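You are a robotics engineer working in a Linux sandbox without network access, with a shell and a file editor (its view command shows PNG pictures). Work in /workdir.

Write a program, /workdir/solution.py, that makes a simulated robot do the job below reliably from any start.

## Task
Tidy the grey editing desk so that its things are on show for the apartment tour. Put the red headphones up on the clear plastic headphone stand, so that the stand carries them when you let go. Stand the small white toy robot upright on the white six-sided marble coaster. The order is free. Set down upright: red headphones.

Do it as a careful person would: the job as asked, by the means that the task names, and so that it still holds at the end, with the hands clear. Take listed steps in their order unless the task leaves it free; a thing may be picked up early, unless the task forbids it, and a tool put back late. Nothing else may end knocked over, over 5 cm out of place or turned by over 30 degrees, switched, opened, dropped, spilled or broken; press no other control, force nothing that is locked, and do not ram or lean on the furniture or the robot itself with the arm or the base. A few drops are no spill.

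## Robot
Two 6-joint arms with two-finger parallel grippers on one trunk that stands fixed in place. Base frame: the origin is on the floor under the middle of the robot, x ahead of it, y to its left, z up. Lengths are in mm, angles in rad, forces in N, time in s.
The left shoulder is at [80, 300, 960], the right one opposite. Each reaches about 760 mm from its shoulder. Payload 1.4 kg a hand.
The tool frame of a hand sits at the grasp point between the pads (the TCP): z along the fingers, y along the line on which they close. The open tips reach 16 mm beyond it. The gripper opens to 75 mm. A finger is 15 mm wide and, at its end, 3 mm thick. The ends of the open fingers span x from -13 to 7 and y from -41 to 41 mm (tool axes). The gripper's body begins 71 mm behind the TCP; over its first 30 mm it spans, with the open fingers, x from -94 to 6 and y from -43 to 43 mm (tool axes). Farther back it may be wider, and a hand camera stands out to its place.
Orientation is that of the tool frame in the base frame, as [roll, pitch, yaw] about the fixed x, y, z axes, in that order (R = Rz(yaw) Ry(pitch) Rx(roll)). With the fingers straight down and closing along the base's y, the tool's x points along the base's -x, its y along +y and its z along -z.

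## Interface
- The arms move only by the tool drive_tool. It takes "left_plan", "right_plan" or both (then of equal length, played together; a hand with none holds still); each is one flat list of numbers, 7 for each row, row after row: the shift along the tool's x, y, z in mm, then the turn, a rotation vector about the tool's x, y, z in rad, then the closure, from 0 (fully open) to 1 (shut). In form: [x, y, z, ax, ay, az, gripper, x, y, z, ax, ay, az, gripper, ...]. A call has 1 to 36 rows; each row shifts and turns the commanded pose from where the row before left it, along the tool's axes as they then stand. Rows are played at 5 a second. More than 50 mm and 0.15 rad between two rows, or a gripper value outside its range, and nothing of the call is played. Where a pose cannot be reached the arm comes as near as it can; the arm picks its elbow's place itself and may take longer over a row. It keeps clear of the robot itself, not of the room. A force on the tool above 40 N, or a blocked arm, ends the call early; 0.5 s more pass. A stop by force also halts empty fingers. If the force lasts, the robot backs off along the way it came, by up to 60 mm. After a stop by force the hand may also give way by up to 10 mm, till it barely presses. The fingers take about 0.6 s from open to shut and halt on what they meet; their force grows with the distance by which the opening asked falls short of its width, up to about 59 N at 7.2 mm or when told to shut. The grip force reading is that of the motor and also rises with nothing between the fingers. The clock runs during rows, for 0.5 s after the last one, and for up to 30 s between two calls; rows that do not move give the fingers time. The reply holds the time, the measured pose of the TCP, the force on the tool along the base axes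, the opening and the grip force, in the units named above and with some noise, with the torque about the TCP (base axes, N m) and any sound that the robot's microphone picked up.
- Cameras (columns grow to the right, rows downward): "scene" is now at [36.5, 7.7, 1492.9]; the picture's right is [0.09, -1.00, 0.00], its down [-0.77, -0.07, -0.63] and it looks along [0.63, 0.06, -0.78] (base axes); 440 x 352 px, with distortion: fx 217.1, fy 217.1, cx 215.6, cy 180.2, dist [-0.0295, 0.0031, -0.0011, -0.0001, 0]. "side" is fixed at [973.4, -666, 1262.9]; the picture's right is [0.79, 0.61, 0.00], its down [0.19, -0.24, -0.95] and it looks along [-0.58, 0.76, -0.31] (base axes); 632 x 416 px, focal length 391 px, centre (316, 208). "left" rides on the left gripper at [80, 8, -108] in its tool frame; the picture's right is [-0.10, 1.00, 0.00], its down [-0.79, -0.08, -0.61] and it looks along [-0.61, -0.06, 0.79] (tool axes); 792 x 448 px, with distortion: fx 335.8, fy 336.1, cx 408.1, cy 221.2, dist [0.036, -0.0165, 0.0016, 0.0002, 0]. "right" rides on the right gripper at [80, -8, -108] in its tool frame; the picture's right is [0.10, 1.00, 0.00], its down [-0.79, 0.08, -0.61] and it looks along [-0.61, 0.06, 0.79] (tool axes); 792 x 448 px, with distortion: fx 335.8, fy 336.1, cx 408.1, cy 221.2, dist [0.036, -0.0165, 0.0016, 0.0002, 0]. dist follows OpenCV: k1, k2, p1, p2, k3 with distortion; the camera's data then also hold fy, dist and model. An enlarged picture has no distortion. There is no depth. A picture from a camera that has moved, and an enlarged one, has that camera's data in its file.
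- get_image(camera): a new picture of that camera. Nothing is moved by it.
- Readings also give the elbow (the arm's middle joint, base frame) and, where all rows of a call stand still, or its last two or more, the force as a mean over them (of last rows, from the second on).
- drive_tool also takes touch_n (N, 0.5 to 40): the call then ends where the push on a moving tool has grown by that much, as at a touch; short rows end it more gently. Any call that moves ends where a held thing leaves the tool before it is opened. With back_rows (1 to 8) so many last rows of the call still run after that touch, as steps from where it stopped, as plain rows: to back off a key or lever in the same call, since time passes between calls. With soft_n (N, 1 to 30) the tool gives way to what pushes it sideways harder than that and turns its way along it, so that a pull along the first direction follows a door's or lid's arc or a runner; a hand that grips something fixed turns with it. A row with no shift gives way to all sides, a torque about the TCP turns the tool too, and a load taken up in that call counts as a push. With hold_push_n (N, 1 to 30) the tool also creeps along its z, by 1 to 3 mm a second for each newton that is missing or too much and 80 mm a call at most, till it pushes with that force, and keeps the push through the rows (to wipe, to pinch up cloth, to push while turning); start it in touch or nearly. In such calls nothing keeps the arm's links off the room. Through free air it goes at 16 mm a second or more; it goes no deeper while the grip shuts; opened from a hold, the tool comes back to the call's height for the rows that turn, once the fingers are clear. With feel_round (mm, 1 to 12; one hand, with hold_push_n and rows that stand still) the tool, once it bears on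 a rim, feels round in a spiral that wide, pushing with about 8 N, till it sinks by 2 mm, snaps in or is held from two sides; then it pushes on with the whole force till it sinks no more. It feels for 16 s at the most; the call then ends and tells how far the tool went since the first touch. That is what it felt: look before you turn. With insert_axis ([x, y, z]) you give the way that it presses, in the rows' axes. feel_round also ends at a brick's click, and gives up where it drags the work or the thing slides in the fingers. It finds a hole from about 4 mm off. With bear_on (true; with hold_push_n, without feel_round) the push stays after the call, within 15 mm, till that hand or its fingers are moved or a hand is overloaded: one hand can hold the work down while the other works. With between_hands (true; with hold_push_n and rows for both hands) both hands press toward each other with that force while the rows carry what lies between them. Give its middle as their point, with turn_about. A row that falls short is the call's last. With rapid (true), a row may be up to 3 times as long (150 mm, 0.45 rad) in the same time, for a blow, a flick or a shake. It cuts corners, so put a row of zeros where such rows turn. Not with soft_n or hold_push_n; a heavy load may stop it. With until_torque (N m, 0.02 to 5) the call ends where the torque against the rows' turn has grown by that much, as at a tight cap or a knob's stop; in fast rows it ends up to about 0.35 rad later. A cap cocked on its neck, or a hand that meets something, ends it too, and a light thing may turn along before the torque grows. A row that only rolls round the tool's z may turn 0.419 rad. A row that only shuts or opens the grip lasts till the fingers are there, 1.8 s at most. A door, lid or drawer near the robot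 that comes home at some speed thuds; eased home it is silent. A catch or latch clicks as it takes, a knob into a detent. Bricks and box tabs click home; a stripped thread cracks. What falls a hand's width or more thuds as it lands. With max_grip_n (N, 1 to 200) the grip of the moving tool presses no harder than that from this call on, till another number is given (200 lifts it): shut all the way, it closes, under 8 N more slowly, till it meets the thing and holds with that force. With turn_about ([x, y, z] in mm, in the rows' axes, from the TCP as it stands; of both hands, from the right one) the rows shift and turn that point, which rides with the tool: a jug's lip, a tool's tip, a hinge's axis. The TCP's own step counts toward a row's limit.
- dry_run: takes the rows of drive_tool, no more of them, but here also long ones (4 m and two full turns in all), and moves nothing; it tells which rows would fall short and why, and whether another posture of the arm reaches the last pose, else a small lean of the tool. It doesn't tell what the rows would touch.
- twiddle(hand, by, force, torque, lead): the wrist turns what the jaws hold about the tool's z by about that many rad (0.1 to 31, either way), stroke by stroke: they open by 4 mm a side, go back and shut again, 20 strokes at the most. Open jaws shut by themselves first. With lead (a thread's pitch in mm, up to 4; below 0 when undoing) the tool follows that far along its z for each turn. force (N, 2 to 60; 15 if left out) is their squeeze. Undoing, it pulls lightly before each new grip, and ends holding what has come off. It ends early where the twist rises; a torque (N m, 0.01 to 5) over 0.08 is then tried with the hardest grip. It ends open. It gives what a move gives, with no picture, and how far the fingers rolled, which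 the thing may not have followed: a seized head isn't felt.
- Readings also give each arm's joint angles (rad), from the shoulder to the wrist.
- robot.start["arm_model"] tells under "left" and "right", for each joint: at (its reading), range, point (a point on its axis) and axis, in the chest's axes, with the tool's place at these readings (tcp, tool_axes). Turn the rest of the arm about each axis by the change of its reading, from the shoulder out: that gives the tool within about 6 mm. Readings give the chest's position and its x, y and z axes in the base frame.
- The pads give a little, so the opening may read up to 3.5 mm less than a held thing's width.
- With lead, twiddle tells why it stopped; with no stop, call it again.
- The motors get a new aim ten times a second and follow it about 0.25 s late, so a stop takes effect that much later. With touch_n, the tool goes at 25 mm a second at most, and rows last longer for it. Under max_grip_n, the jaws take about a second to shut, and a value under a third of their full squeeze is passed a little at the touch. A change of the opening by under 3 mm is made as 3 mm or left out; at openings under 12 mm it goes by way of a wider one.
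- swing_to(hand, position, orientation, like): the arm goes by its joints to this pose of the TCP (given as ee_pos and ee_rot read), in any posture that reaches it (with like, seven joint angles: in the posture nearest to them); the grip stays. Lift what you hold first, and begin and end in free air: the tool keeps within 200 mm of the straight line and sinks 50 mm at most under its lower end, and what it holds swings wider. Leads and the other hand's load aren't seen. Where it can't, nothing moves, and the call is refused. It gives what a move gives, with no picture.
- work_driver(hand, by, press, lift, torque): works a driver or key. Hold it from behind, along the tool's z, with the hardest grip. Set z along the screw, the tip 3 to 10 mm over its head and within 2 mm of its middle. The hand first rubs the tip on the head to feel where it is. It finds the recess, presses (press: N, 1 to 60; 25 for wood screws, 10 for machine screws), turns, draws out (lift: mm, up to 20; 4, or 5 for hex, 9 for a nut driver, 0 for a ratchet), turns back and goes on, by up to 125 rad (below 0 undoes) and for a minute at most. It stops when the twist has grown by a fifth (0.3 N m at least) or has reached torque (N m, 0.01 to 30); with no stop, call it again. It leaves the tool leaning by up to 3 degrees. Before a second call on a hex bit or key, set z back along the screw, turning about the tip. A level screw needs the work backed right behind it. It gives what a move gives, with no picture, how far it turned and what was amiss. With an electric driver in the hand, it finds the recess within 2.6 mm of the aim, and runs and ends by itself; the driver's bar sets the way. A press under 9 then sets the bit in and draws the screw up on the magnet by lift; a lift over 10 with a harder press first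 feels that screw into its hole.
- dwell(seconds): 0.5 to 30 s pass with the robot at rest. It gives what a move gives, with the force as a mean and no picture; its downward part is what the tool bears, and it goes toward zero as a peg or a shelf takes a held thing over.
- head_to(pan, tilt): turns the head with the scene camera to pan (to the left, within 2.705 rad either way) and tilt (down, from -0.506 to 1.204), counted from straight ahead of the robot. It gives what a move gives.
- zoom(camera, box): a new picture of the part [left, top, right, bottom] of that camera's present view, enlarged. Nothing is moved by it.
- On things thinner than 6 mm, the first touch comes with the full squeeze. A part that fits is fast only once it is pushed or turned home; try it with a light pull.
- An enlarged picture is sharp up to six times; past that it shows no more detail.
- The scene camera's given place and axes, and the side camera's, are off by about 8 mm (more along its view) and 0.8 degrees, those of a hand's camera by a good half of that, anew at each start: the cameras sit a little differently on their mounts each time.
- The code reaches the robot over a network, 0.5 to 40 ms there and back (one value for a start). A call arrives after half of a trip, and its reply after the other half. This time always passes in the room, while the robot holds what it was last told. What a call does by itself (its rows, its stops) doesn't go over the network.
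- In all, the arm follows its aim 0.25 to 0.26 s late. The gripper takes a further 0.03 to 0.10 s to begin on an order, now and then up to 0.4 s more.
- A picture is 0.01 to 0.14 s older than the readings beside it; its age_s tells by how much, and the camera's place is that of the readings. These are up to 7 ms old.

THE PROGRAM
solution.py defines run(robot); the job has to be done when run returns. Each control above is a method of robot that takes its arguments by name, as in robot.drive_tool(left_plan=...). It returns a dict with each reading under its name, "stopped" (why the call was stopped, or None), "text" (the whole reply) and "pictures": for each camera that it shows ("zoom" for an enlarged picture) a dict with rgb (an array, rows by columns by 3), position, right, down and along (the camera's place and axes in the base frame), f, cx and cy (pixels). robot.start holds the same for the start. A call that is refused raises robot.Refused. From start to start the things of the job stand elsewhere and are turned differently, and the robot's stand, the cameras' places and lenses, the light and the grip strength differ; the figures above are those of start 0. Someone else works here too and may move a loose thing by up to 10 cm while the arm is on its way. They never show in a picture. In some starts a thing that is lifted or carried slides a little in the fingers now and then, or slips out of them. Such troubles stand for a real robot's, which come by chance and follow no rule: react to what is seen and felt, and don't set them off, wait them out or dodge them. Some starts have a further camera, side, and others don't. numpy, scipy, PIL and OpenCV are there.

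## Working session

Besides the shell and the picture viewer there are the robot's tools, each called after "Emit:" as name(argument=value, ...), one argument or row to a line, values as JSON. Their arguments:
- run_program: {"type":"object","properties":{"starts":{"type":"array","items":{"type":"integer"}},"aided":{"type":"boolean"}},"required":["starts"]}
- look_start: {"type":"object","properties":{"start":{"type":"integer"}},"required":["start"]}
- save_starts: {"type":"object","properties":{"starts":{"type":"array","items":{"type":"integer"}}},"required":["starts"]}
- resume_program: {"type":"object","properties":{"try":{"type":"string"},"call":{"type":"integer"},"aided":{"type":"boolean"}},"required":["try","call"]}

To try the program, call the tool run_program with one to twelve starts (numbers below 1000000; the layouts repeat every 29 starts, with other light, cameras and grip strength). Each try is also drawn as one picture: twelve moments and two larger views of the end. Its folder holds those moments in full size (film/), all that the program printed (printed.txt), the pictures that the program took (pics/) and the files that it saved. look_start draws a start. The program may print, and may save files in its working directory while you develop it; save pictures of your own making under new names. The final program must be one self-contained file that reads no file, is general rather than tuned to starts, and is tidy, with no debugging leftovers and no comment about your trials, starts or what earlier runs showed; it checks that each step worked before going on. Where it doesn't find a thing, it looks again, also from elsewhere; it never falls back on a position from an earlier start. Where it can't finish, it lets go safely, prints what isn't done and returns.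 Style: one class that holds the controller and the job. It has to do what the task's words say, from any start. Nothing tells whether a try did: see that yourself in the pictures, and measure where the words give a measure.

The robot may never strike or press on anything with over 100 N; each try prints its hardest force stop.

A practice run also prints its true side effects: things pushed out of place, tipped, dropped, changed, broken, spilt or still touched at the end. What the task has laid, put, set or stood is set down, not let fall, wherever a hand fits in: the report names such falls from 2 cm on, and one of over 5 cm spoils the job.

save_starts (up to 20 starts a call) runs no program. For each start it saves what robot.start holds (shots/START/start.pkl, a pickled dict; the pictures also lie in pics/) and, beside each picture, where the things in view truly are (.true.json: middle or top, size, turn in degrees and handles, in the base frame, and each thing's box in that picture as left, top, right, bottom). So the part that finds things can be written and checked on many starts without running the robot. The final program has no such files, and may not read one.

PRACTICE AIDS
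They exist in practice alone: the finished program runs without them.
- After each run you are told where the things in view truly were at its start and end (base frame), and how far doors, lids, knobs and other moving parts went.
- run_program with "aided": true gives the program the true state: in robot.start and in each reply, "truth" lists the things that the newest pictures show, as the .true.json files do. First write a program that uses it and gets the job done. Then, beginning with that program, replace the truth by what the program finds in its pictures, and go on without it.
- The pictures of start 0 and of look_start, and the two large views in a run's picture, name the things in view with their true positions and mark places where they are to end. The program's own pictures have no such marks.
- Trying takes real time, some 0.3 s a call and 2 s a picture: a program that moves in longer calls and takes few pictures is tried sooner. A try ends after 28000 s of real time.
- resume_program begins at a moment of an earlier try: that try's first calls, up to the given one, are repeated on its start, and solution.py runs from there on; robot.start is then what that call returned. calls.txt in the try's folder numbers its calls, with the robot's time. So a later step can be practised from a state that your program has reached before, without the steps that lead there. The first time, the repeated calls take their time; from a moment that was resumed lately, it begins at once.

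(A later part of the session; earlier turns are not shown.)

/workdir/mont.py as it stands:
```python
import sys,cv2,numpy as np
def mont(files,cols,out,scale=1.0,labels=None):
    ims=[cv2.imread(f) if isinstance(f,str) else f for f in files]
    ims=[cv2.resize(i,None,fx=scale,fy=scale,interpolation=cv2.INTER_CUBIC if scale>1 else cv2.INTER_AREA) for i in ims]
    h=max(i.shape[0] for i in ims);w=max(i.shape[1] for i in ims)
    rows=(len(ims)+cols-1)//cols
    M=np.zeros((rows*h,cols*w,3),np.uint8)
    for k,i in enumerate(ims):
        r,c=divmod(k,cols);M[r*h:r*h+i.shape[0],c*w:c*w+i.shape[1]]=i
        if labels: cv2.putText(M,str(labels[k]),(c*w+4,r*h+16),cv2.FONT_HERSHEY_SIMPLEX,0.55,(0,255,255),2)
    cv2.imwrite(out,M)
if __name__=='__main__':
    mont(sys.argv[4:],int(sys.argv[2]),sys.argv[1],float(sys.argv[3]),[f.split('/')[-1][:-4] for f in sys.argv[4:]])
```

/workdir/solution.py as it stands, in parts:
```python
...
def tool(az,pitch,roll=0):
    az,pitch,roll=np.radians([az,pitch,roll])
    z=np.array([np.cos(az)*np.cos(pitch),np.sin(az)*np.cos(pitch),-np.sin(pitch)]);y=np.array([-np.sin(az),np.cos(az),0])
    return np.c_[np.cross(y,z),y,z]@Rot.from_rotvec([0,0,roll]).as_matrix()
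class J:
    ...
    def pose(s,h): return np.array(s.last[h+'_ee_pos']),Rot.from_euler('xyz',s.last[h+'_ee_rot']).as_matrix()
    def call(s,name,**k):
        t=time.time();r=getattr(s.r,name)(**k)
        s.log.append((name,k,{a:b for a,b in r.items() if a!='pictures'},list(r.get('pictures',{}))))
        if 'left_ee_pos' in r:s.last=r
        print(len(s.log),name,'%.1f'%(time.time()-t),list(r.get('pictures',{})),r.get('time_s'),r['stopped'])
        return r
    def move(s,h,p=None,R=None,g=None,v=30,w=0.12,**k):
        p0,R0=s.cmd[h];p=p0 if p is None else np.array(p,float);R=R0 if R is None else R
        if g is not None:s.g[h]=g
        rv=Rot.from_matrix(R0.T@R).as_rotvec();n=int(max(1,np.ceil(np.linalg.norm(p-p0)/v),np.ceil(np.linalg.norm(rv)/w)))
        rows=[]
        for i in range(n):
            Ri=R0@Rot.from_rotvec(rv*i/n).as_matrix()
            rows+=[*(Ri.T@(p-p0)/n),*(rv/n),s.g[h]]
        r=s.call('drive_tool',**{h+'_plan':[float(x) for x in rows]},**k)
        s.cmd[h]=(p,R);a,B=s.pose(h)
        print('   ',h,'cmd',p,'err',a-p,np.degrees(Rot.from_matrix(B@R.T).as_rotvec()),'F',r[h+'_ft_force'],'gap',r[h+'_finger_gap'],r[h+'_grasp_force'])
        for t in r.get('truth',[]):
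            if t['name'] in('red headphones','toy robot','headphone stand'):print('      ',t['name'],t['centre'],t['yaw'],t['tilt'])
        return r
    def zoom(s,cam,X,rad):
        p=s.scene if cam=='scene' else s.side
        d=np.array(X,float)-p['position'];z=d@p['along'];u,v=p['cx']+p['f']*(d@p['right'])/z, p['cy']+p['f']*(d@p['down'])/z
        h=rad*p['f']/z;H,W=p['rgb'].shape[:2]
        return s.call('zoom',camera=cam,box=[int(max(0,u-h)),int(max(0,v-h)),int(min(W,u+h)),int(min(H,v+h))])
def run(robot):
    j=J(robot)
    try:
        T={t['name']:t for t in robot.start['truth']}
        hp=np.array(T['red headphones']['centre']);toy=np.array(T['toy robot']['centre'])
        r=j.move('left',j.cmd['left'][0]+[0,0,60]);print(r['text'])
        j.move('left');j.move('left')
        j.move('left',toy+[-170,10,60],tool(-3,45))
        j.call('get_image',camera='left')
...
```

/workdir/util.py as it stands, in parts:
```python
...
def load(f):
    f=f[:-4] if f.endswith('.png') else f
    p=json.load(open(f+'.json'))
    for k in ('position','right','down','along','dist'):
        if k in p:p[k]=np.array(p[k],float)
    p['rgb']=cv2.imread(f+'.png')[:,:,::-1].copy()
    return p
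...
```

View /workdir/v/a.png

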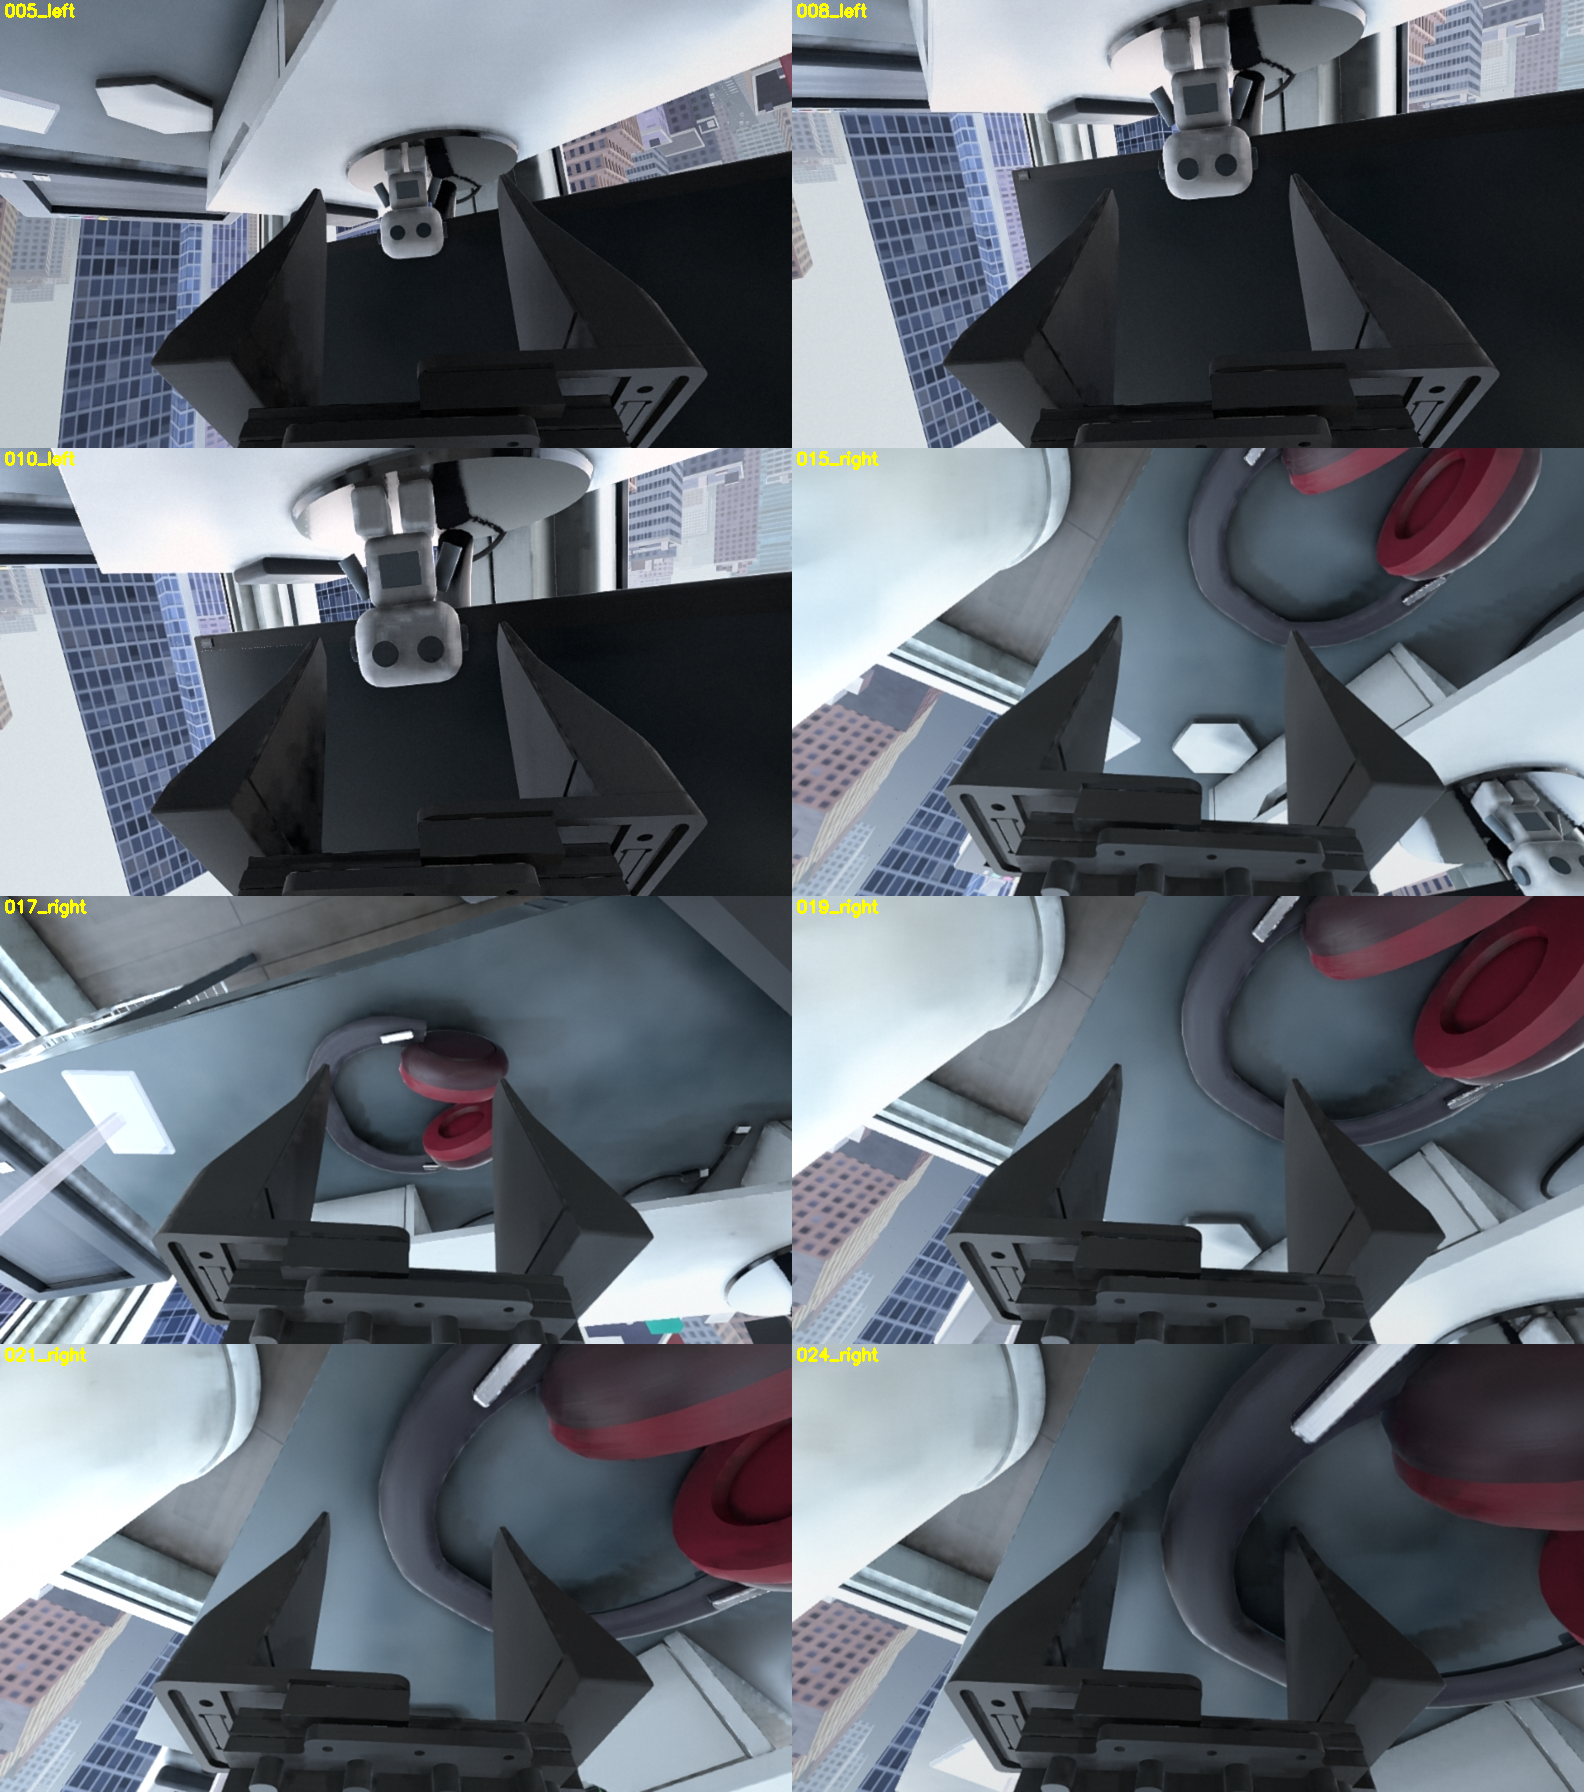

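View /workdir/runs/004_start0/film.png

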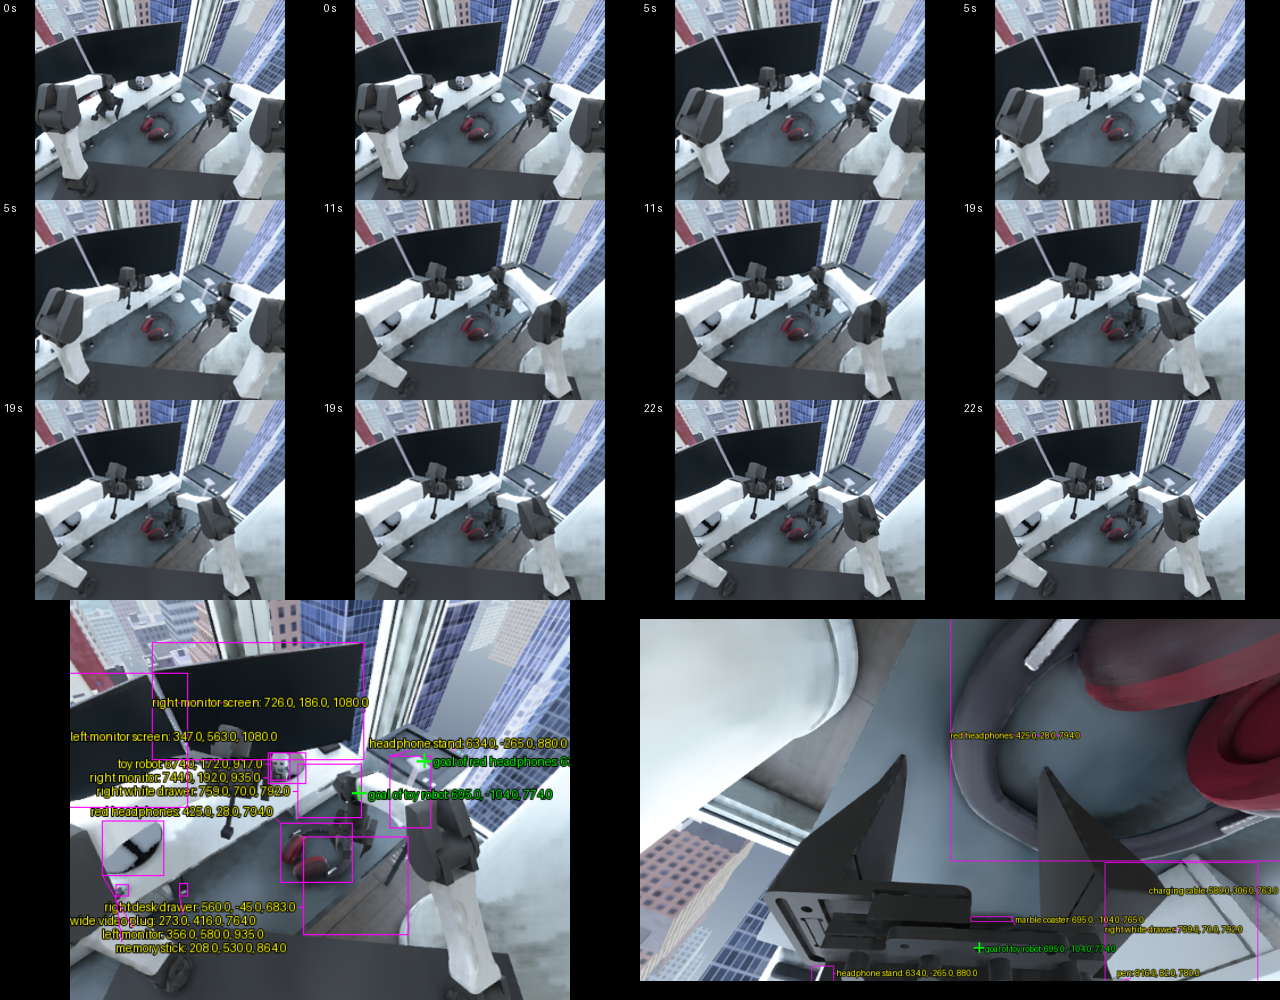

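```bash
cd /workdir; python3 - <<'E'
s=open('solution.py').read()
s=s[:s.index('def run(robot)')]
s=s.replace("        s.cmd[h]=(p,R);a,B=s.pose(h)\n","        s.cmd[h]=(p,R);a,B=s.pose(h)\n        if r['stopped']: s.cmd[h]=(a,R)\n")
s+='''
    def T(s,n):
        for l in s.log[::-1]:
            for t in l[2].get('truth',[]):
                if t['name']==n:return t
        return [t for t in s.r.start['truth'] if t['name']==n][0]
    def go(s,h,p,R=None,n=2,**k):
        p=np.array(p,float);s.move(h,p,R,**k)
        for i in range(n):
            e=p-s.pose(h)[0]
            if np.linalg.norm(e)<2:break
            s.move(h,s.cmd[h][0]+e)
def Rz(a):return Rot.from_euler('z',a,degrees=True).as_matrix()
def Rx(a):return Rot.from_euler('x',a,degrees=True).as_matrix()
def run(robot):
    j=J(robot)
    try:
        C=lambda n:np.array(j.T(n)['centre'])
        hp=C('red headphones');st=C('headphone stand');co=C('marble coaster');toy=C('toy robot')
        Ro=Rz(j.T('red headphones')['yaw'])@Rx(101)
        a=np.radians(60)
        y=np.array([np.sin(a),0,-np.cos(a)]);z=np.array([0,-1,0.]);G=np.c_[np.cross(y,z),y,z];g=np.array([-75,0,60.])
        j.move('left',j.cmd['left'][0]+[0,0,80])
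        j.move('right',j.cmd['right'][0]+[0,0,60])
        gp=hp+Ro@g;Rg=Ro@G;print(gp,Rg)
        j.move('right',gp-Rg[:,2]*130,Rg)
        j.call('get_image',camera='right')
        j.go('right',gp-Rg[:,2]*50)
        j.call('get_image',camera='right')
        j.go('right',gp+[0,0,0],v=15)
        j.move('right',g=1);j.move('right')
        j.call('get_image',camera='right')
        j.move('right',gp+[0,0,40],v=10)
        j.call('get_image',camera='right')
        az=np.degrees(np.arctan2(st[1],st[0]-36));f=Rz(az)[:,0]
        def put(c,R,**k): j.move('right',c+R@g,R@G,**k)
        c1=np.array([hp[0]+20,hp[1]-50,900])
        put(c1-[0,0,20],Rz(55)@Rx(60),v=20,w=0.08)
        j.zoom('scene',C('red headphones'),140);j.zoom('side',C('red headphones'),140)
        put(c1+[0,0,10],Rz(az+90)@Rx(30),v=20,w=0.08)
        j.zoom('scene',C('red headphones'),140);j.zoom('side',C('red headphones'),140)
        put(c1+[0,0,60],Rz(az+90)@Rx(-25),v=20,w=0.08)
        j.zoom('scene',C('red headphones'),140);j.zoom('side',C('red headphones'),140)
        Rf=Rz(az+90)
        tgt=np.array([st[0],st[1],935])
        put(tgt-f*110,Rf,v=20,w=0.08)
        j.call('get_image',camera='right')
        j.zoom('scene',C('red headphones'),140);j.zoom('side',C('red headphones'),140)
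        def servo(t,n=2,v=10):
            for i in range(n):
                e=t-C('red headphones')
                if np.linalg.norm(e)<2:break
                j.move('right',j.cmd['right'][0]+e,v=v)
        servo(tgt-f*65,3)
        j.call('get_image',camera='right')
        j.zoom('scene',tgt,170);j.zoom('side',tgt,170)
        servo(tgt-f*30,2)
        j.zoom('scene',tgt,170);j.zoom('side',tgt,170)
        servo(tgt,2)
        j.call('get_image',camera='right')
        j.zoom('scene',tgt,170);j.zoom('side',tgt,170)
        for k in range(7):
            j.move('right',j.cmd['right'][0]-[0,0,5])
        j.call('get_image',camera='right')
        j.zoom('scene',tgt,170);j.zoom('side',tgt,170)
        j.move('right',g=0.5);j.move('right')
        j.move('right',j.cmd['right'][0]-f*90,v=15)
        j.call('dwell',seconds=2)
        j.call('get_image',camera='right')
        j.zoom('scene',tgt,170);j.zoom('side',tgt,170)
        j.move('right',[400,-300,980],tool(0,45),g=0)
        j.zoom('scene',tgt,170);j.zoom('side',tgt,170)
        toy=C('toy robot');h=toy+[-3,0,29];Rt=tool(-3,22)
        j.move('left',h+[-120,5,40],Rt)
        j.call('get_image',camera='left')
        j.go('left',h+[-50,2,10])
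        j.call('get_image',camera='left')
        j.go('left',h,v=10)
        j.call('get_image',camera='left')
        j.move('left',g=1,max_grip_n=25);j.move('left');j.move('left')
        j.call('get_image',camera='left')
        j.move('left',j.cmd['left'][0]+[-10,0,20],v=10)
        j.call('get_image',camera='left')
        j.zoom('scene',C('toy robot'),90)
        az=np.degrees(np.arctan2(co[1]-300,co[0]-60));f=Rz(az)[:,0]
        j.move('left',toy+[-120,-100,50],tool(az,22),v=20)
        j.call('get_image',camera='left')
        j.zoom('scene',C('toy robot'),90)
        t=np.array([co[0],co[1],848])-f*15
        j.move('left',t+[0,0,30]-f*50,v=20)
        j.call('get_image',camera='left')
        j.move('left',t+[0,0,20],v=20)
        j.call('get_image',camera='left')
        j.zoom('scene',C('toy robot'),90)
        r=j.move('left',t-[0,0,20],v=4,touch_n=5)
        j.call('get_image',camera='left')
        j.move('left',g=0);j.move('left');j.move('left')
        j.move('left',j.cmd['left'][0]-f*70+[0,0,30],v=15)
        j.call('get_image',camera='left')
        j.zoom('scene',C('toy robot'),90)
    finally:
        pickle.dump(j.log,open('log.pkl','wb'))
'''
open('solution.py','w').write(s)
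E
```

```text
(no output)
```

Emit:
run_program(
  starts=[9],
  aided=true,
)

```text
start 9: the program ran to its end; ended at 69 s after 94 calls; force stops 0; side effects: headphone stand tipped; coaster was pushed out of place; headphone stand was pushed out of place; red headphones was dropped, not set down; picture: runs/005_start9/film.png
truly, at the start (base frame, mm): red headphones middle [425.0, 28.0, 794.0], turned 45.0 degrees; headphone stand middle [721.0, -250.0, 880.0], turned 62.0 degrees; toy robot middle [674.0, 172.0, 917.0], turned -93.0 degrees; marble coaster middle [584.0, -122.0, 765.0], turned 136.0 degrees; video cable middle [390.0, 434.0, 763.0]; wide video plug middle [273.0, 416.0, 764.0], turned -148.0 degrees; left monitor power button middle [562.0, 442.0, 936.0], slid to -0.0 (shut 0.0, open 2.0); left monitor middle [356.0, 580.0, 935.0], turned -26.0 degrees; memory stick middle [208.0, 530.0, 864.0], turned -41.0 degrees; left monitor screen middle [347.0, 563.0, 1080.0], turned to -0.0 degrees (shut -2.0, open 18.0); right desk drawer middle [560.0, -45.0, 683.0], slid to 0.0 (shut 0.0, open 180.0); right monitor middle [744.0, 192.0, 935.0], turned -66.0 degrees; left desk drawer middle [104.0, 411.0, 683.0], slid to 0.0 (shut 0.0, open 300.0); right monitor screen middle [726.0, 186.0, 1080.0], turned to -0.0 degrees (shut -2.0, open 18.0); left white drawer middle [192.0, 637.0, 792.0], slid to 0.0 (shut 0.0, open 180.0); card reader middle [192.0, 656.0, 868.0], turned -57.0 degrees
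truly, at the end (base frame, mm): red headphones middle [763.0, -331.0, 823.0], turned 80.0 degrees; headphone stand middle [925.0, -383.0, 788.0], turned 48.0 degrees; toy robot middle [568.0, -116.0, 808.0], turned -129.0 degrees; marble coaster middle [658.0, -181.0, 765.0], turned 124.0 degrees; right desk drawer middle [560.0, -45.0, 683.0], slid to 0.0 (shut 0.0, open 180.0); right white drawer middle [759.0, 70.0, 792.0], slid to 0.0 (shut 0.0, open 180.0); right monitor power button middle [813.0, -45.0, 936.0], slid to -0.0 (shut 0.0, open 2.0); right monitor middle [744.0, 192.0, 935.0], turned -66.0 degrees; pen middle [816.0, 82.0, 780.0], turned -46.0 degrees; right monitor screen middle [726.0, 186.0, 1080.0], turned to -0.1 degrees (shut -2.0, open 18.0); hard drive middle [882.0, 30.0, 868.0], turned -53.0 degrees; charging cable middle [580.0, 306.0, 763.0]
truly, parts that move: left monitor power button slides from 0 (shut) to 2 (open) mm: -0 at the start, -0 to -0 on the way, -0 at the end; left monitor screen turns from -2 (shut) to 18 (open) degrees: -0 at the start, -0 to -0 on the way, -0 at the end; right desk drawer slides from 0 (shut) to 180 (open) mm: 0 at the start, 0 to 0 on the way, 0 at the end; left desk drawer slides from 0 (shut) to 300 (open) mm: 0 at the start, 0 to 0 on the way, 0 at the end; right monitor screen turns from -2 (shut) to 18 (open) degrees: -0 at the start, -0.1 to -0 on the way, -0.1 at the end; left white drawer slides from 0 (shut) to 180 (open) mm: 0 at the start, 0 to 0 on the way, 0 at the end; right white drawer slides from 0 (shut) to 180 (open) mm: 0 at the start, 0 to 0 on the way, 0 at the end; right monitor power button slides from 0 (shut) to 2 (open) mm: -0 at the start, -0 to -0 on the way, -0 at the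 end
, 923.0] -127.0 3
80 get_image 3.4 ['left'] None None
81 zoom 0.6 ['zoom'] None None
82 drive_tool 5.2 [] 62.9 None
    left cmd [533.4 -81.2 878. ] err [-5.5  4.7 -8.2] [ 1.2  1.4 -0.2] F [-5.5, 4.3, 0.7] gap 52.5 21.5
       red headphones [763.0, -331.0, 823.0] 80.0 71
       headphone stand [925.0, -383.0, 788.0] 48.0 93
       toy robot [528.0, -86.0, 839.0] -128.0 3
83 get_image 1.5 ['left'] None None
84 drive_tool 2.7 [] 64.0 None
    left cmd [ 572.3 -112.6  868. ] err [-3.2  2.6 -3.7] [ 0.6  0.7 -0.1] F [-6.2, 5.4, -0.1] gap 52.5 21.3
       red headphones [763.0, -331.0, 823.0] 80.0 71
       headphone stand [925.0, -383.0, 788.0] 48.0 93
       toy robot [569.0, -121.0, 833.0] -128.0 2
85 get_image 3.5 ['left'] None None
86 zoom 1.0 ['zoom'] None None
87 drive_tool 2.4 [] 65.0 stopped in row 2 (left hand): the force on the tool changed by as much as was asked; the commanded pose now lies on the row's line, as far along as the tool got
    left cmd [ 572.3 -112.6  828. ] err [-5.3  4.7 26.7] [ 1.6  1.8 -0.2] F [0.2, -0.7, -2.4] gap 52.5 21.0
       red headphones [763.0, -331.0, 823.0] 80.0 71
       headphone stand [925.0, -383.0, 788.0] 48.0 93
       toy robot [567.0, -118.0, 823.0] -128.0 3
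88 get_image 1.4 ['left'] None None
89 drive_tool 1.8 [] 66.0 None
    left cmd [ 567.  -107.9  854.7] err [ 1.  -0.2  1.4] [ 1.2  1.4 -0.2] F [2.1, -2.6, -1.6] gap 74.5 0.1
       red headphones [763.0, -331.0, 823.0] 80.0 71
       headphone stand [925.0, -383.0, 788.0] 48.0 93
       toy robot [567.0, -115.0, 808.0] -129.0 1
90 drive_tool 1.8 [] 66.7 None
    left cmd [ 567.  -107.9  854.7] err [ 1.  -0.2  1.4] [ 1.2  1.4 -0.2] F [1.4, -2.2, -1.2] gap 74.5 0.0
       red headphones [763.0, -331.0, 823.0] 80.0 71
       headphone stand [925.0, -383.0, 788.0] 48.0 93
       toy robot [568.0, -116.0, 808.0] -129.0 0
91 drive_tool 1.3 [] 67.4 None
    left cmd [ 567.  -107.9  854.7] err [ 1.  -0.2  1.4] [ 1.2  1.4 -0.2] F [2.2, -1.2, -2.3] gap 74.5 0.1
       red headphones [763.0, -331.0, 823.0] 80.0 71
       headphone stand [925.0, -383.0, 788.0] 48.0 93
       toy robot [568.0, -116.0, 808.0] -129.0 0
92 drive_tool 3.7 [] 69.1 None
    left cmd [512.5 -64.  884.7] err [ 3.  -1.9  2.4] [ 1.2  1.4 -0.3] F [5.0, -3.9, -1.8] gap 74.5 0.1
       red headphones [763.0, -331.0, 823.0] 80.0 71
       headphone stand [925.0, -383.0, 788.0] 48.0 93
       toy robot [568.0, -116.0, 808.0] -129.0 0
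93 get_image 1.9 ['left'] None None
94 zoom 0.7 ['zoom'] None None
```

```bash
cd /workdir; d=$(ls -d runs/* | tail -1); echo $d; python3 - $d <<'E'
import sys,re
last={}
for l in open(sys.argv[1]+'/printed.txt'):
    l=l.rstrip()
    if l.startswith('       '):
        n=l.split('[')[0]
        if last.get(n)==l: continue
        last[n]=l
    if re.match(r'\d+ (drive_tool .* None$|get_image|zoom)',l): print(l.split()[0],l.split()[1][0],end=' ');continue
    print(l)
E
ls $d/pics | grep png | tr '\n' ' '
```

```text
runs/005_start9
1 d     left cmd [396.3 299.7 967.8] err [-2.3 -0.4 -6.6] [ 0.1  1.  -0. ] F [-4.5, 0.5, -3.4] gap 75.0 0.0
       red headphones [425.0, 28.0, 794.0] 45.0 101
       headphone stand [721.0, -250.0, 880.0] 62.0 0
       toy robot [674.0, 172.0, 917.0] -93.0 0
2 d     right cmd [ 398.3 -300.2  944.1] err [-2.4  0.7 -5.1] [-0.   0.9  0. ] F [-1.5, -0.6, -3.3] gap 75.0 0.0
[413.6 -66.7 782.6] [[-1.   0.3 -0.1]
 [ 0.2  1.   0.1]
 [ 0.2  0.1 -1. ]]
3 d     right cmd [431.2 -84.2 910.2] err [-0.2 -3.1  2.3] [ 0.  -0.5 -0.2] F [-11.3, -4.8, -2.2] gap 75.0 0.0
4 g 5 d     right cmd [420.4 -73.4 831.6] err [ 3.6 -2.2  6.5] [ 0.1 -0.9 -0.2] F [-3.3, -1.6, 1.4] gap 75.0 0.2
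6 d     right cmd [416.7 -71.3 825.2] err [ 2.  -3.   3.9] [-0.1 -0.4 -0.2] F [2.6, 0.1, 1.4] gap 75.0 0.1
7 d     right cmd [418.4 -70.4 827.7] err [ 0.3 -3.   2. ] [-0.2 -0.4 -0.2] F [-7.1, -3.3, 0.3] gap 75.0 0.2
8 g 9 d     right cmd [413.6 -66.7 782.6] err [ 3.1 -1.   5.2] [ 0.  -0.8 -0.1] F [-5.4, -2.8, 1.8] gap 75.0 0.1
10 d     right cmd [410.5 -65.7 777.3] err [ 2.8 -1.6  5.4] [-0.  -0.6 -0.1] F [1.1, -0.7, 1.2] gap 75.0 0.2
11 d     right cmd [410.5 -65.7 777.3] err [0.9 0.8 5.5] [ 0.8 -0.3  0.5] F [-5.2, -2.8, 1.3] gap 32.8 56.8
       red headphones [428.0, 30.0, 794.0] 42.0 101
12 d     right cmd [410.5 -65.7 777.3] err [0.9 0.8 5.5] [ 0.8 -0.3  0.5] F [-4.5, -2.1, 1.4] gap 32.8 56.3
13 g 14 d     right cmd [413.6 -66.7 822.6] err [ -5.5  -7.6 -17.9] [-2.6  1.5  0.2] F [0.4, -0.2, -5.2] gap 32.5 57.2
       red headphones [426.0, 22.0, 808.0] 42.0 99
15 g 16 d     right cmd [ 444.5 -113.2  910. ] err [ -3.9  -6.2 -12.5] [-2.   1.9 -0.2] F [5.4, 3.6, -2.7] gap 32.5 56.3
       red headphones [445.0, -28.0, 865.0] 52.0 60
17 z 18 z 19 d     right cmd [ 447.5 -102.7  962. ] err [ -6.   -4.5 -16.8] [-2.3  3.5  0.4] F [4.8, 4.9, -2.1] gap 32.5 56.7
       red headphones [437.0, -27.0, 890.0] 69.0 33
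20 z 21 z 22 d     right cmd [ 395.5  -83.8 1014.4] err [ 19.1  -8.4 -21.9] [ 3.4 20.3 -0.3] F [0.1, -0.2, -0.9] gap 32.5 56.3
       red headphones [443.0, -23.0, 923.0] 70.0 3
23 z 24 z 25 d     right cmd [ 592.  -282.7  995. ] err [  7.3  15.8 -74.5] [ 8.4 14.   2.8] F [-8.5, -1.4, 3.7] gap 32.5 56.1
       red headphones [605.0, -177.0, 867.0] 71.0 21
26 g 27 z 28 z 29 d     right cmd [ 646.9 -333.5 1063. ] err [  11.4    1.5 -135.7] [ 6.9 20.3  1.2] F [-9.8, 1.0, -0.1] gap 32.5 55.9
       red headphones [657.0, -241.0, 870.0] 68.0 28
       headphone stand [725.0, -253.0, 880.0] 62.0 1
30 d     right cmd [ 649.8 -320.2 1128. ] err [  24.9  -11.9 -159.2] [ 5.7 24.1  0.3] F [-6.9, 0.0, -5.4] gap 32.5 55.8
       red headphones [670.0, -244.0, 908.0] 68.0 32
       headphone stand [733.0, -265.0, 883.0] 67.0 4
31 d     right cmd [ 639.8 -303.9 1155. ] err [  32.9  -18.3 -169.6] [ 5.  26.5  0.2] F [-7.6, -1.7, -7.9] gap 32.5 56.4
       red headphones [665.0, -238.0, 924.0] 68.0 34
       headphone stand [729.0, -260.0, 896.0] 68.0 5
32 g 33 z 34 z 35 d     right cmd [ 667.6 -305.6 1166. ] err [  35.5  -16.2 -178.2] [ 5.1 26.2  0.1] F [-13.7, -1.4, -8.1] gap 32.5 56.2
       red headphones [696.0, -234.0, 926.0] 68.0 33
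       headphone stand [764.0, -258.0, 899.0] 68.0 3
36 d     right cmd [ 664.4 -311.3 1175. ] err [  38.9  -15.8 -179.6] [ 5.1 26.5  0.1] F [-8.4, -0.2, -6.5] gap 32.5 55.7
       red headphones [697.0, -239.0, 933.0] 68.0 34
       headphone stand [763.0, -262.0, 906.0] 68.0 4
37 z 38 z 39 d     right cmd [ 688.4 -322.3 1177. ] err [  38.6  -15.8 -188.6] [ 5.2 26.3 -0.1] F [-16.3, -0.5, -7.6] gap 32.5 55.5
       red headphones [721.0, -249.0, 926.0] 68.0 34
       headphone stand [789.0, -274.0, 899.0] 68.0 3
40 d     right cmd [ 688.4 -323.3 1186. ] err [  42.1  -16.5 -188.9] [ 5.2 26.2 -0. ] F [-3.3, -0.5, -5.4] gap 32.5 55.5
       red headphones [724.0, -251.0, 935.0] 68.0 34
       headphone stand [793.0, -275.0, 907.0] 68.0 3
41 g 42 z 43 z 44 d     right cmd [ 688.4 -323.3 1181. ] err [  39.9  -17.  -201.8] [ 5.1 28.  -0.1] F [12.1, 2.6, -1.3] gap 32.5 55.0
       red headphones [720.0, -251.0, 916.0] 68.0 35
       headphone stand [782.0, -275.0, 886.0] 69.0 7
45 d     right cmd [ 688.4 -323.3 1176. ] err [  41.8  -16.4 -199.4] [ 5.3 27.  -0. ] F [17.1, 0.7, -0.5] gap 32.3 56.1
       red headphones [722.0, -251.0, 913.0] 68.0 34
       headphone stand [787.0, -278.0, 885.0] 69.0 5
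46 d     right cmd [ 688.4 -323.3 1171. ] err [  40.4  -16.1 -195.2] [ 5.2 26.6  0. ] F [12.6, 1.6, -2.2] gap 32.3 55.7
       red headphones [722.0, -251.0, 912.0] 68.0 34
       headphone stand [786.0, -278.0, 885.0] 69.0 4
47 d     right cmd [ 688.4 -323.3 1166. ] err [  38.6  -15.6 -191.7] [ 5.2 26.1  0.2] F [12.2, 0.4, -2.4] gap 32.3 55.2
       red headphones [720.0, -251.0, 911.0] 68.0 34
       headphone stand [785.0, -278.0, 884.0] 69.0 4
48 d     right cmd [ 688.4 -323.3 1161. ] err [  37.6  -15.3 -190.1] [ 5.3 25.8  0.1] F [10.5, 0.0, -2.4] gap 32.3 56.0
       red headphones [719.0, -251.0, 908.0] 68.0 33
       headphone stand [783.0, -282.0, 882.0] 69.0 3
49 d     right cmd [ 688.4 -323.3 1156. ] err [  37.4  -15.1 -187.4] [ 5.2 25.3  0.2] F [10.9, 0.0, -3.1] gap 32.3 55.2
       red headphones [720.0, -251.0, 906.0] 68.0 33
       headphone stand [782.0, -284.0, 881.0] 69.0 3
50 d     right cmd [ 688.4 -323.3 1151. ] err [  35.7  -14.2 -182.8] [ 5.3 24.8  0.2] F [10.5, 0.5, -2.9] gap 32.3 55.6
       red headphones [719.0, -251.0, 905.0] 68.0 32
       headphone stand [781.0, -283.0, 880.0] 69.0 3
51 g 52 z 53 z 54 d     right cmd [ 688.4 -323.3 1151. ] err [  37.9  -13.  -181.1] [ 5.5 24.   0.5] F [10.5, 0.6, -1.1] gap 36.1 1.8
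       red headphones [745.0, -282.0, 880.0] 64.0 17
       headphone stand [791.0, -284.0, 880.0] 61.0 0
55 d     right cmd [ 688.4 -323.3 1151. ] err [  37.9  -13.  -181.1] [ 5.5 24.   0.4] F [10.4, 0.6, -2.0] gap 36.1 1.4
56 d     right cmd [ 603.9 -292.5 1151. ] err [  43.   -16.  -145.5] [ 5.7 23.9  0.7] F [10.2, 1.5, -0.6] gap 36.1 2.2
       red headphones [675.0, -273.0, 903.0] 60.0 20
       headphone stand [798.0, -291.0, 880.0] 61.0 5
57 dwell 4.0 [] 44.8 None
58 g 59 z 60 z 61 d     right cmd [ 400. -300.  980.] err [  7.6  -0.2 -39.8] [ 5.9 18.1  0.5] F [4.7, 0.6, 1.0] gap 75.0 0.1
       red headphones [763.0, -331.0, 823.0] 80.0 71
       headphone stand [925.0, -383.0, 788.0] 48.0 93
62 z 63 z 64 d     left cmd [551. 177. 986.] err [ 1.1 -0.2  6.5] [-0.3 -0.7 -0.1] F [0.0, 0.4, 2.9] gap 75.0 0.1
65 g 66 d     left cmd [621. 174. 956.] err [-4.2  0.9  0.8] [0.2 0.3 0.3] F [-7.7, 1.4, 0.7] gap 75.0 0.1
67 d     left cmd [625.2 173.1 955.2] err [-3.4  0.3  0.4] [0.2 0.1 0.3] F [-4.9, 1.8, -0.7] gap 75.0 0.1
68 g 69 d     left cmd [671. 172. 946.] err [-2.2 -1.7  4.4] [-0.  -0.7  0.3] F [-7.5, 2.6, -0.8] gap 75.0 0.0
70 d     left cmd [673.2 173.7 941.6] err [-2.9 -0.3  3.2] [ 0.1 -0.2  0.3] F [-5.4, 1.5, 0.0] gap 75.0 0.2
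71 g 72 d     left cmd [673.2 173.7 941.6] err [-2.1 -0.4  3.4] [ 0.1 -0.1  0.2] F [-3.1, 0.6, 0.9] gap 52.5 21.3
       toy robot [674.0, 166.0, 917.0] -92.0 0
73 d     left cmd [673.2 173.7 941.6] err [-2.1 -0.4  3.4] [ 0.1 -0.1  0.2] F [-2.7, 0.4, 0.9] gap 52.5 21.6
74 d     left cmd [673.2 173.7 941.6] err [-2.1 -0.4  3.4] [ 0.1 -0.1  0.2] F [-2.9, 0.0, 1.3] gap 52.5 20.5
75 g 76 d     left cmd [663.2 173.7 961.6] err [ -0.4   0.7 -14.4] [0.5 1.3 0.2] F [3.2, -1.0, -3.3] gap 52.5 20.7
       toy robot [666.0, 169.0, 918.0] -92.0 2
77 g 78 z 79 d     left cmd [554.  72. 967.] err [ -0.8   3.  -13.2] [0.9 2.  0.8] F [8.2, -1.7, -1.4] gap 52.5 21.1
       toy robot [555.0, 67.0, 923.0] -127.0 3
80 g 81 z 82 d     left cmd [533.4 -81.2 878. ] err [-5.5  4.7 -8.2] [ 1.2  1.4 -0.2] F [-5.5, 4.3, 0.7] gap 52.5 21.5
       toy robot [528.0, -86.0, 839.0] -128.0 3
83 g 84 d     left cmd [ 572.3 -112.6  868. ] err [-3.2  2.6 -3.7] [ 0.6  0.7 -0.1] F [-6.2, 5.4, -0.1] gap 52.5 21.3
       toy robot [569.0, -121.0, 833.0] -128.0 2
85 g 86 z 87 drive_tool 2.4 [] 65.0 stopped in row 2 (left hand): the force on the tool changed by as much as was asked; the commanded pose now lies on the row's line, as far along as the tool got
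    left cmd [ 572.3 -112.6  828. ] err [-5.3  4.7 26.7] [ 1.6  1.8 -0.2] F [0.2, -0.7, -2.4] gap 52.5 21.0
       toy robot [567.0, -118.0, 823.0] -128.0 3
88 g 89 d     left cmd [ 567.  -107.9  854.7] err [ 1.  -0.2  1.4] [ 1.2  1.4 -0.2] F [2.1, -2.6, -1.6] gap 74.5 0.1
       toy robot [567.0, -115.0, 808.0] -129.0 1
90 d     left cmd [ 567.  -107.9  854.7] err [ 1.  -0.2  1.4] [ 1.2  1.4 -0.2] F [1.4, -2.2, -1.2] gap 74.5 0.0
       toy robot [568.0, -116.0, 808.0] -129.0 0
91 d     left cmd [ 567.  -107.9  854.7] err [ 1.  -0.2  1.4] [ 1.2  1.4 -0.2] F [2.2, -1.2, -2.3] gap 74.5 0.1
92 d     left cmd [512.5 -64.  884.7] err [ 3.  -1.9  2.4] [ 1.2  1.4 -0.3] F [5.0, -3.9, -1.8] gap 74.5 0.1
93 g 94 z 000_left.png 000_right.png 000_scene.png 000_side.png 004_right.png 009_right.png 015_right.png 017_right.png 019_zoom.png 020_zoom.png 023_zoom.png 024_zoom.png 026_zoom.png 027_zoom.png 030_right.png 031_zoom.png 032_zoom.png 037_right.png 038_zoom.png 039_zoom.png 042_zoom.png 043_zoom.png 046_right.png 047_zoom.png 048_zoom.png 057_right.png 058_zoom.png 059_zoom.png 065_right.png 066_zoom.png 067_zoom.png 070_zoom.png 071_zoom.png 073_left.png 076_left.png 080_left.png 084_left.png 087_left.png 088_zoom.png 090_left.png 091_zoom.png 093_left.png 096_left.png 097_zoom.png 099_left.png 105_left.png 106_zoom.png 
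```

```bash
cd /workdir; python3 - <<'E'
import pickle
L=pickle.load(open('runs/005_start9/log.pkl','rb'))
for i in (12,14,16,19,22,25,29,30,31,40,54,56,61):
    r=L[i-1][2];print(i,r['right_joint angles'],r['right_ee_pos'],r['right_moment'],r['right_ft_force']);print('    ',[l for l in r['text'].split('\n') if not l.startswith(('left_','right_','chest','head','time','truth'))][:4])
E
cd runs/005_start9/pics; python3 ../../../mont.py ../../../v/a.png 4 0.75 019_zoom.png 020_zoom.png 023_zoom.png 024_zoom.png 026_zoom.png 027_zoom.png 031_zoom.png 032_zoom.png 038_zoom.png 039_zoom.png 058_zoom.png 059_zoom.png;  python3 ../../../mont.py ../../../v/b.png 3 0.7 015_right.png 017_right.png 030_right.png 080_left.png 084_left.png 087_left.png 090_left.png 093_left.png 096_left.png
```

```text
12 [0.449, 0.948, 0.0, 1.279, 0.97, 1.381, 0.696] [411.4, -64.9, 782.8] [0.19, -0.19, 0.08] [-4.5, -2.1, 1.4]
     ["right joints allow a turn about the tool's z of: [1.222, -2.793]"]
14 [0.447, 0.932, 0.0, 1.216, 1.1, 1.419, 0.702] [408.1, -74.3, 804.7] [-0.16, -0.04, 0.05] [0.4, -0.2, -5.2]
     ["right joints allow a turn about the tool's z of: [1.222, -2.793]"]
16 [0.578, 0.59, 0.0, 1.407, 0.981, 2.063, 0.614] [440.6, -119.4, 897.5] [-0.22, -0.05, -0.03] [5.4, 3.6, -2.7]
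     ["right joints allow a turn about the tool's z of: [1.396, -2.793]"]
19 [0.752, 0.318, 0.0, 1.833, 0.403, 2.44, 0.26] [441.5, -107.2, 945.2] [-0.19, 0.05, -0.01] [4.8, 4.9, -2.1]
     ["right joints allow a turn about the tool's z of: [1.745, -2.443]"]
22 [0.953, 0.445, 0.0, 2.313, -1.482, 2.852, -0.873] [414.6, -92.2, 992.5] [-0.21, 0.1, 0.11] [0.1, -0.2, -0.9]
     ['right hand out of reach, approached as far as the arm can: row 9 (row 9: joint 4 at its end (1 is at the shoulder); short by 7.0 mm and 0.105 rad)', "right joints allow a turn about the tool's z of: [1.222, -0.698]"]
25 [0.232, 0.515, 0.0, 1.997, -0.623, 2.073, -0.304] [599.3, -266.9, 920.5] [0.48, 0.17, 0.37] [-8.5, -1.4, 3.7]
     ["right joints allow a turn about the tool's z of: [2.269, -1.745]"]
29 [0.073, 0.66, 0.0, 1.634, -0.319, 1.944, -0.375] [658.3, -332.0, 927.3] [0.03, -0.04, 0.06] [-9.8, 1.0, -0.1]
     ["right joints allow a turn about the tool's z of: [2.443, -1.571]"]
30 [0.075, 0.681, 0.0, 1.372, -0.016, 1.962, -0.386] [674.7, -332.1, 968.8] [-0.23, -0.19, 0.04] [-6.9, 0.0, -5.4]
     ["right joints allow a turn about the tool's z of: [2.443, -1.571]"]
31 [0.098, 0.679, 0.0, 1.279, 0.122, 1.981, -0.386] [672.7, -322.2, 985.4] [-0.3, -0.12, 0.08] [-7.6, -1.7, -7.9]
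     ["right joints allow a turn about the tool's z of: [2.443, -1.571]"]
40 [0.056, 0.998, 0.0, 0.67, 0.401, 1.948, -0.401] [730.5, -339.8, 997.1] [-0.33, -0.1, -0.03] [-3.3, -0.5, -5.4]
     ["right joints allow a turn about the tool's z of: [2.443, -1.571]"]
54 [0.061, 0.918, 0.0, 0.953, 0.159, 1.946, -0.398] [726.3, -336.3, 969.9] [-0.14, 0.1, 0.08] [10.5, 0.6, -1.1]
     ["right joints allow a turn about the tool's z of: [2.443, -1.571]"]
56 [0.129, 0.545, 0.0, 1.442, 0.058, 2.002, -0.363] [646.9, -308.5, 1005.5] [-0.06, 0.17, 0.09] [10.2, 1.5, -0.6]
     ["right joints allow a turn about the tool's z of: [2.443, -1.571]"]
61 [-0.056, 0.045, 0.0, 1.967, 0.665, 1.457, 0.003] [407.6, -300.2, 940.2] [-0.06, -0.03, -0.01] [4.7, 0.6, 1.0]
     ["right joints allow a turn about the tool's z of: [2.094, -2.094]"]
```

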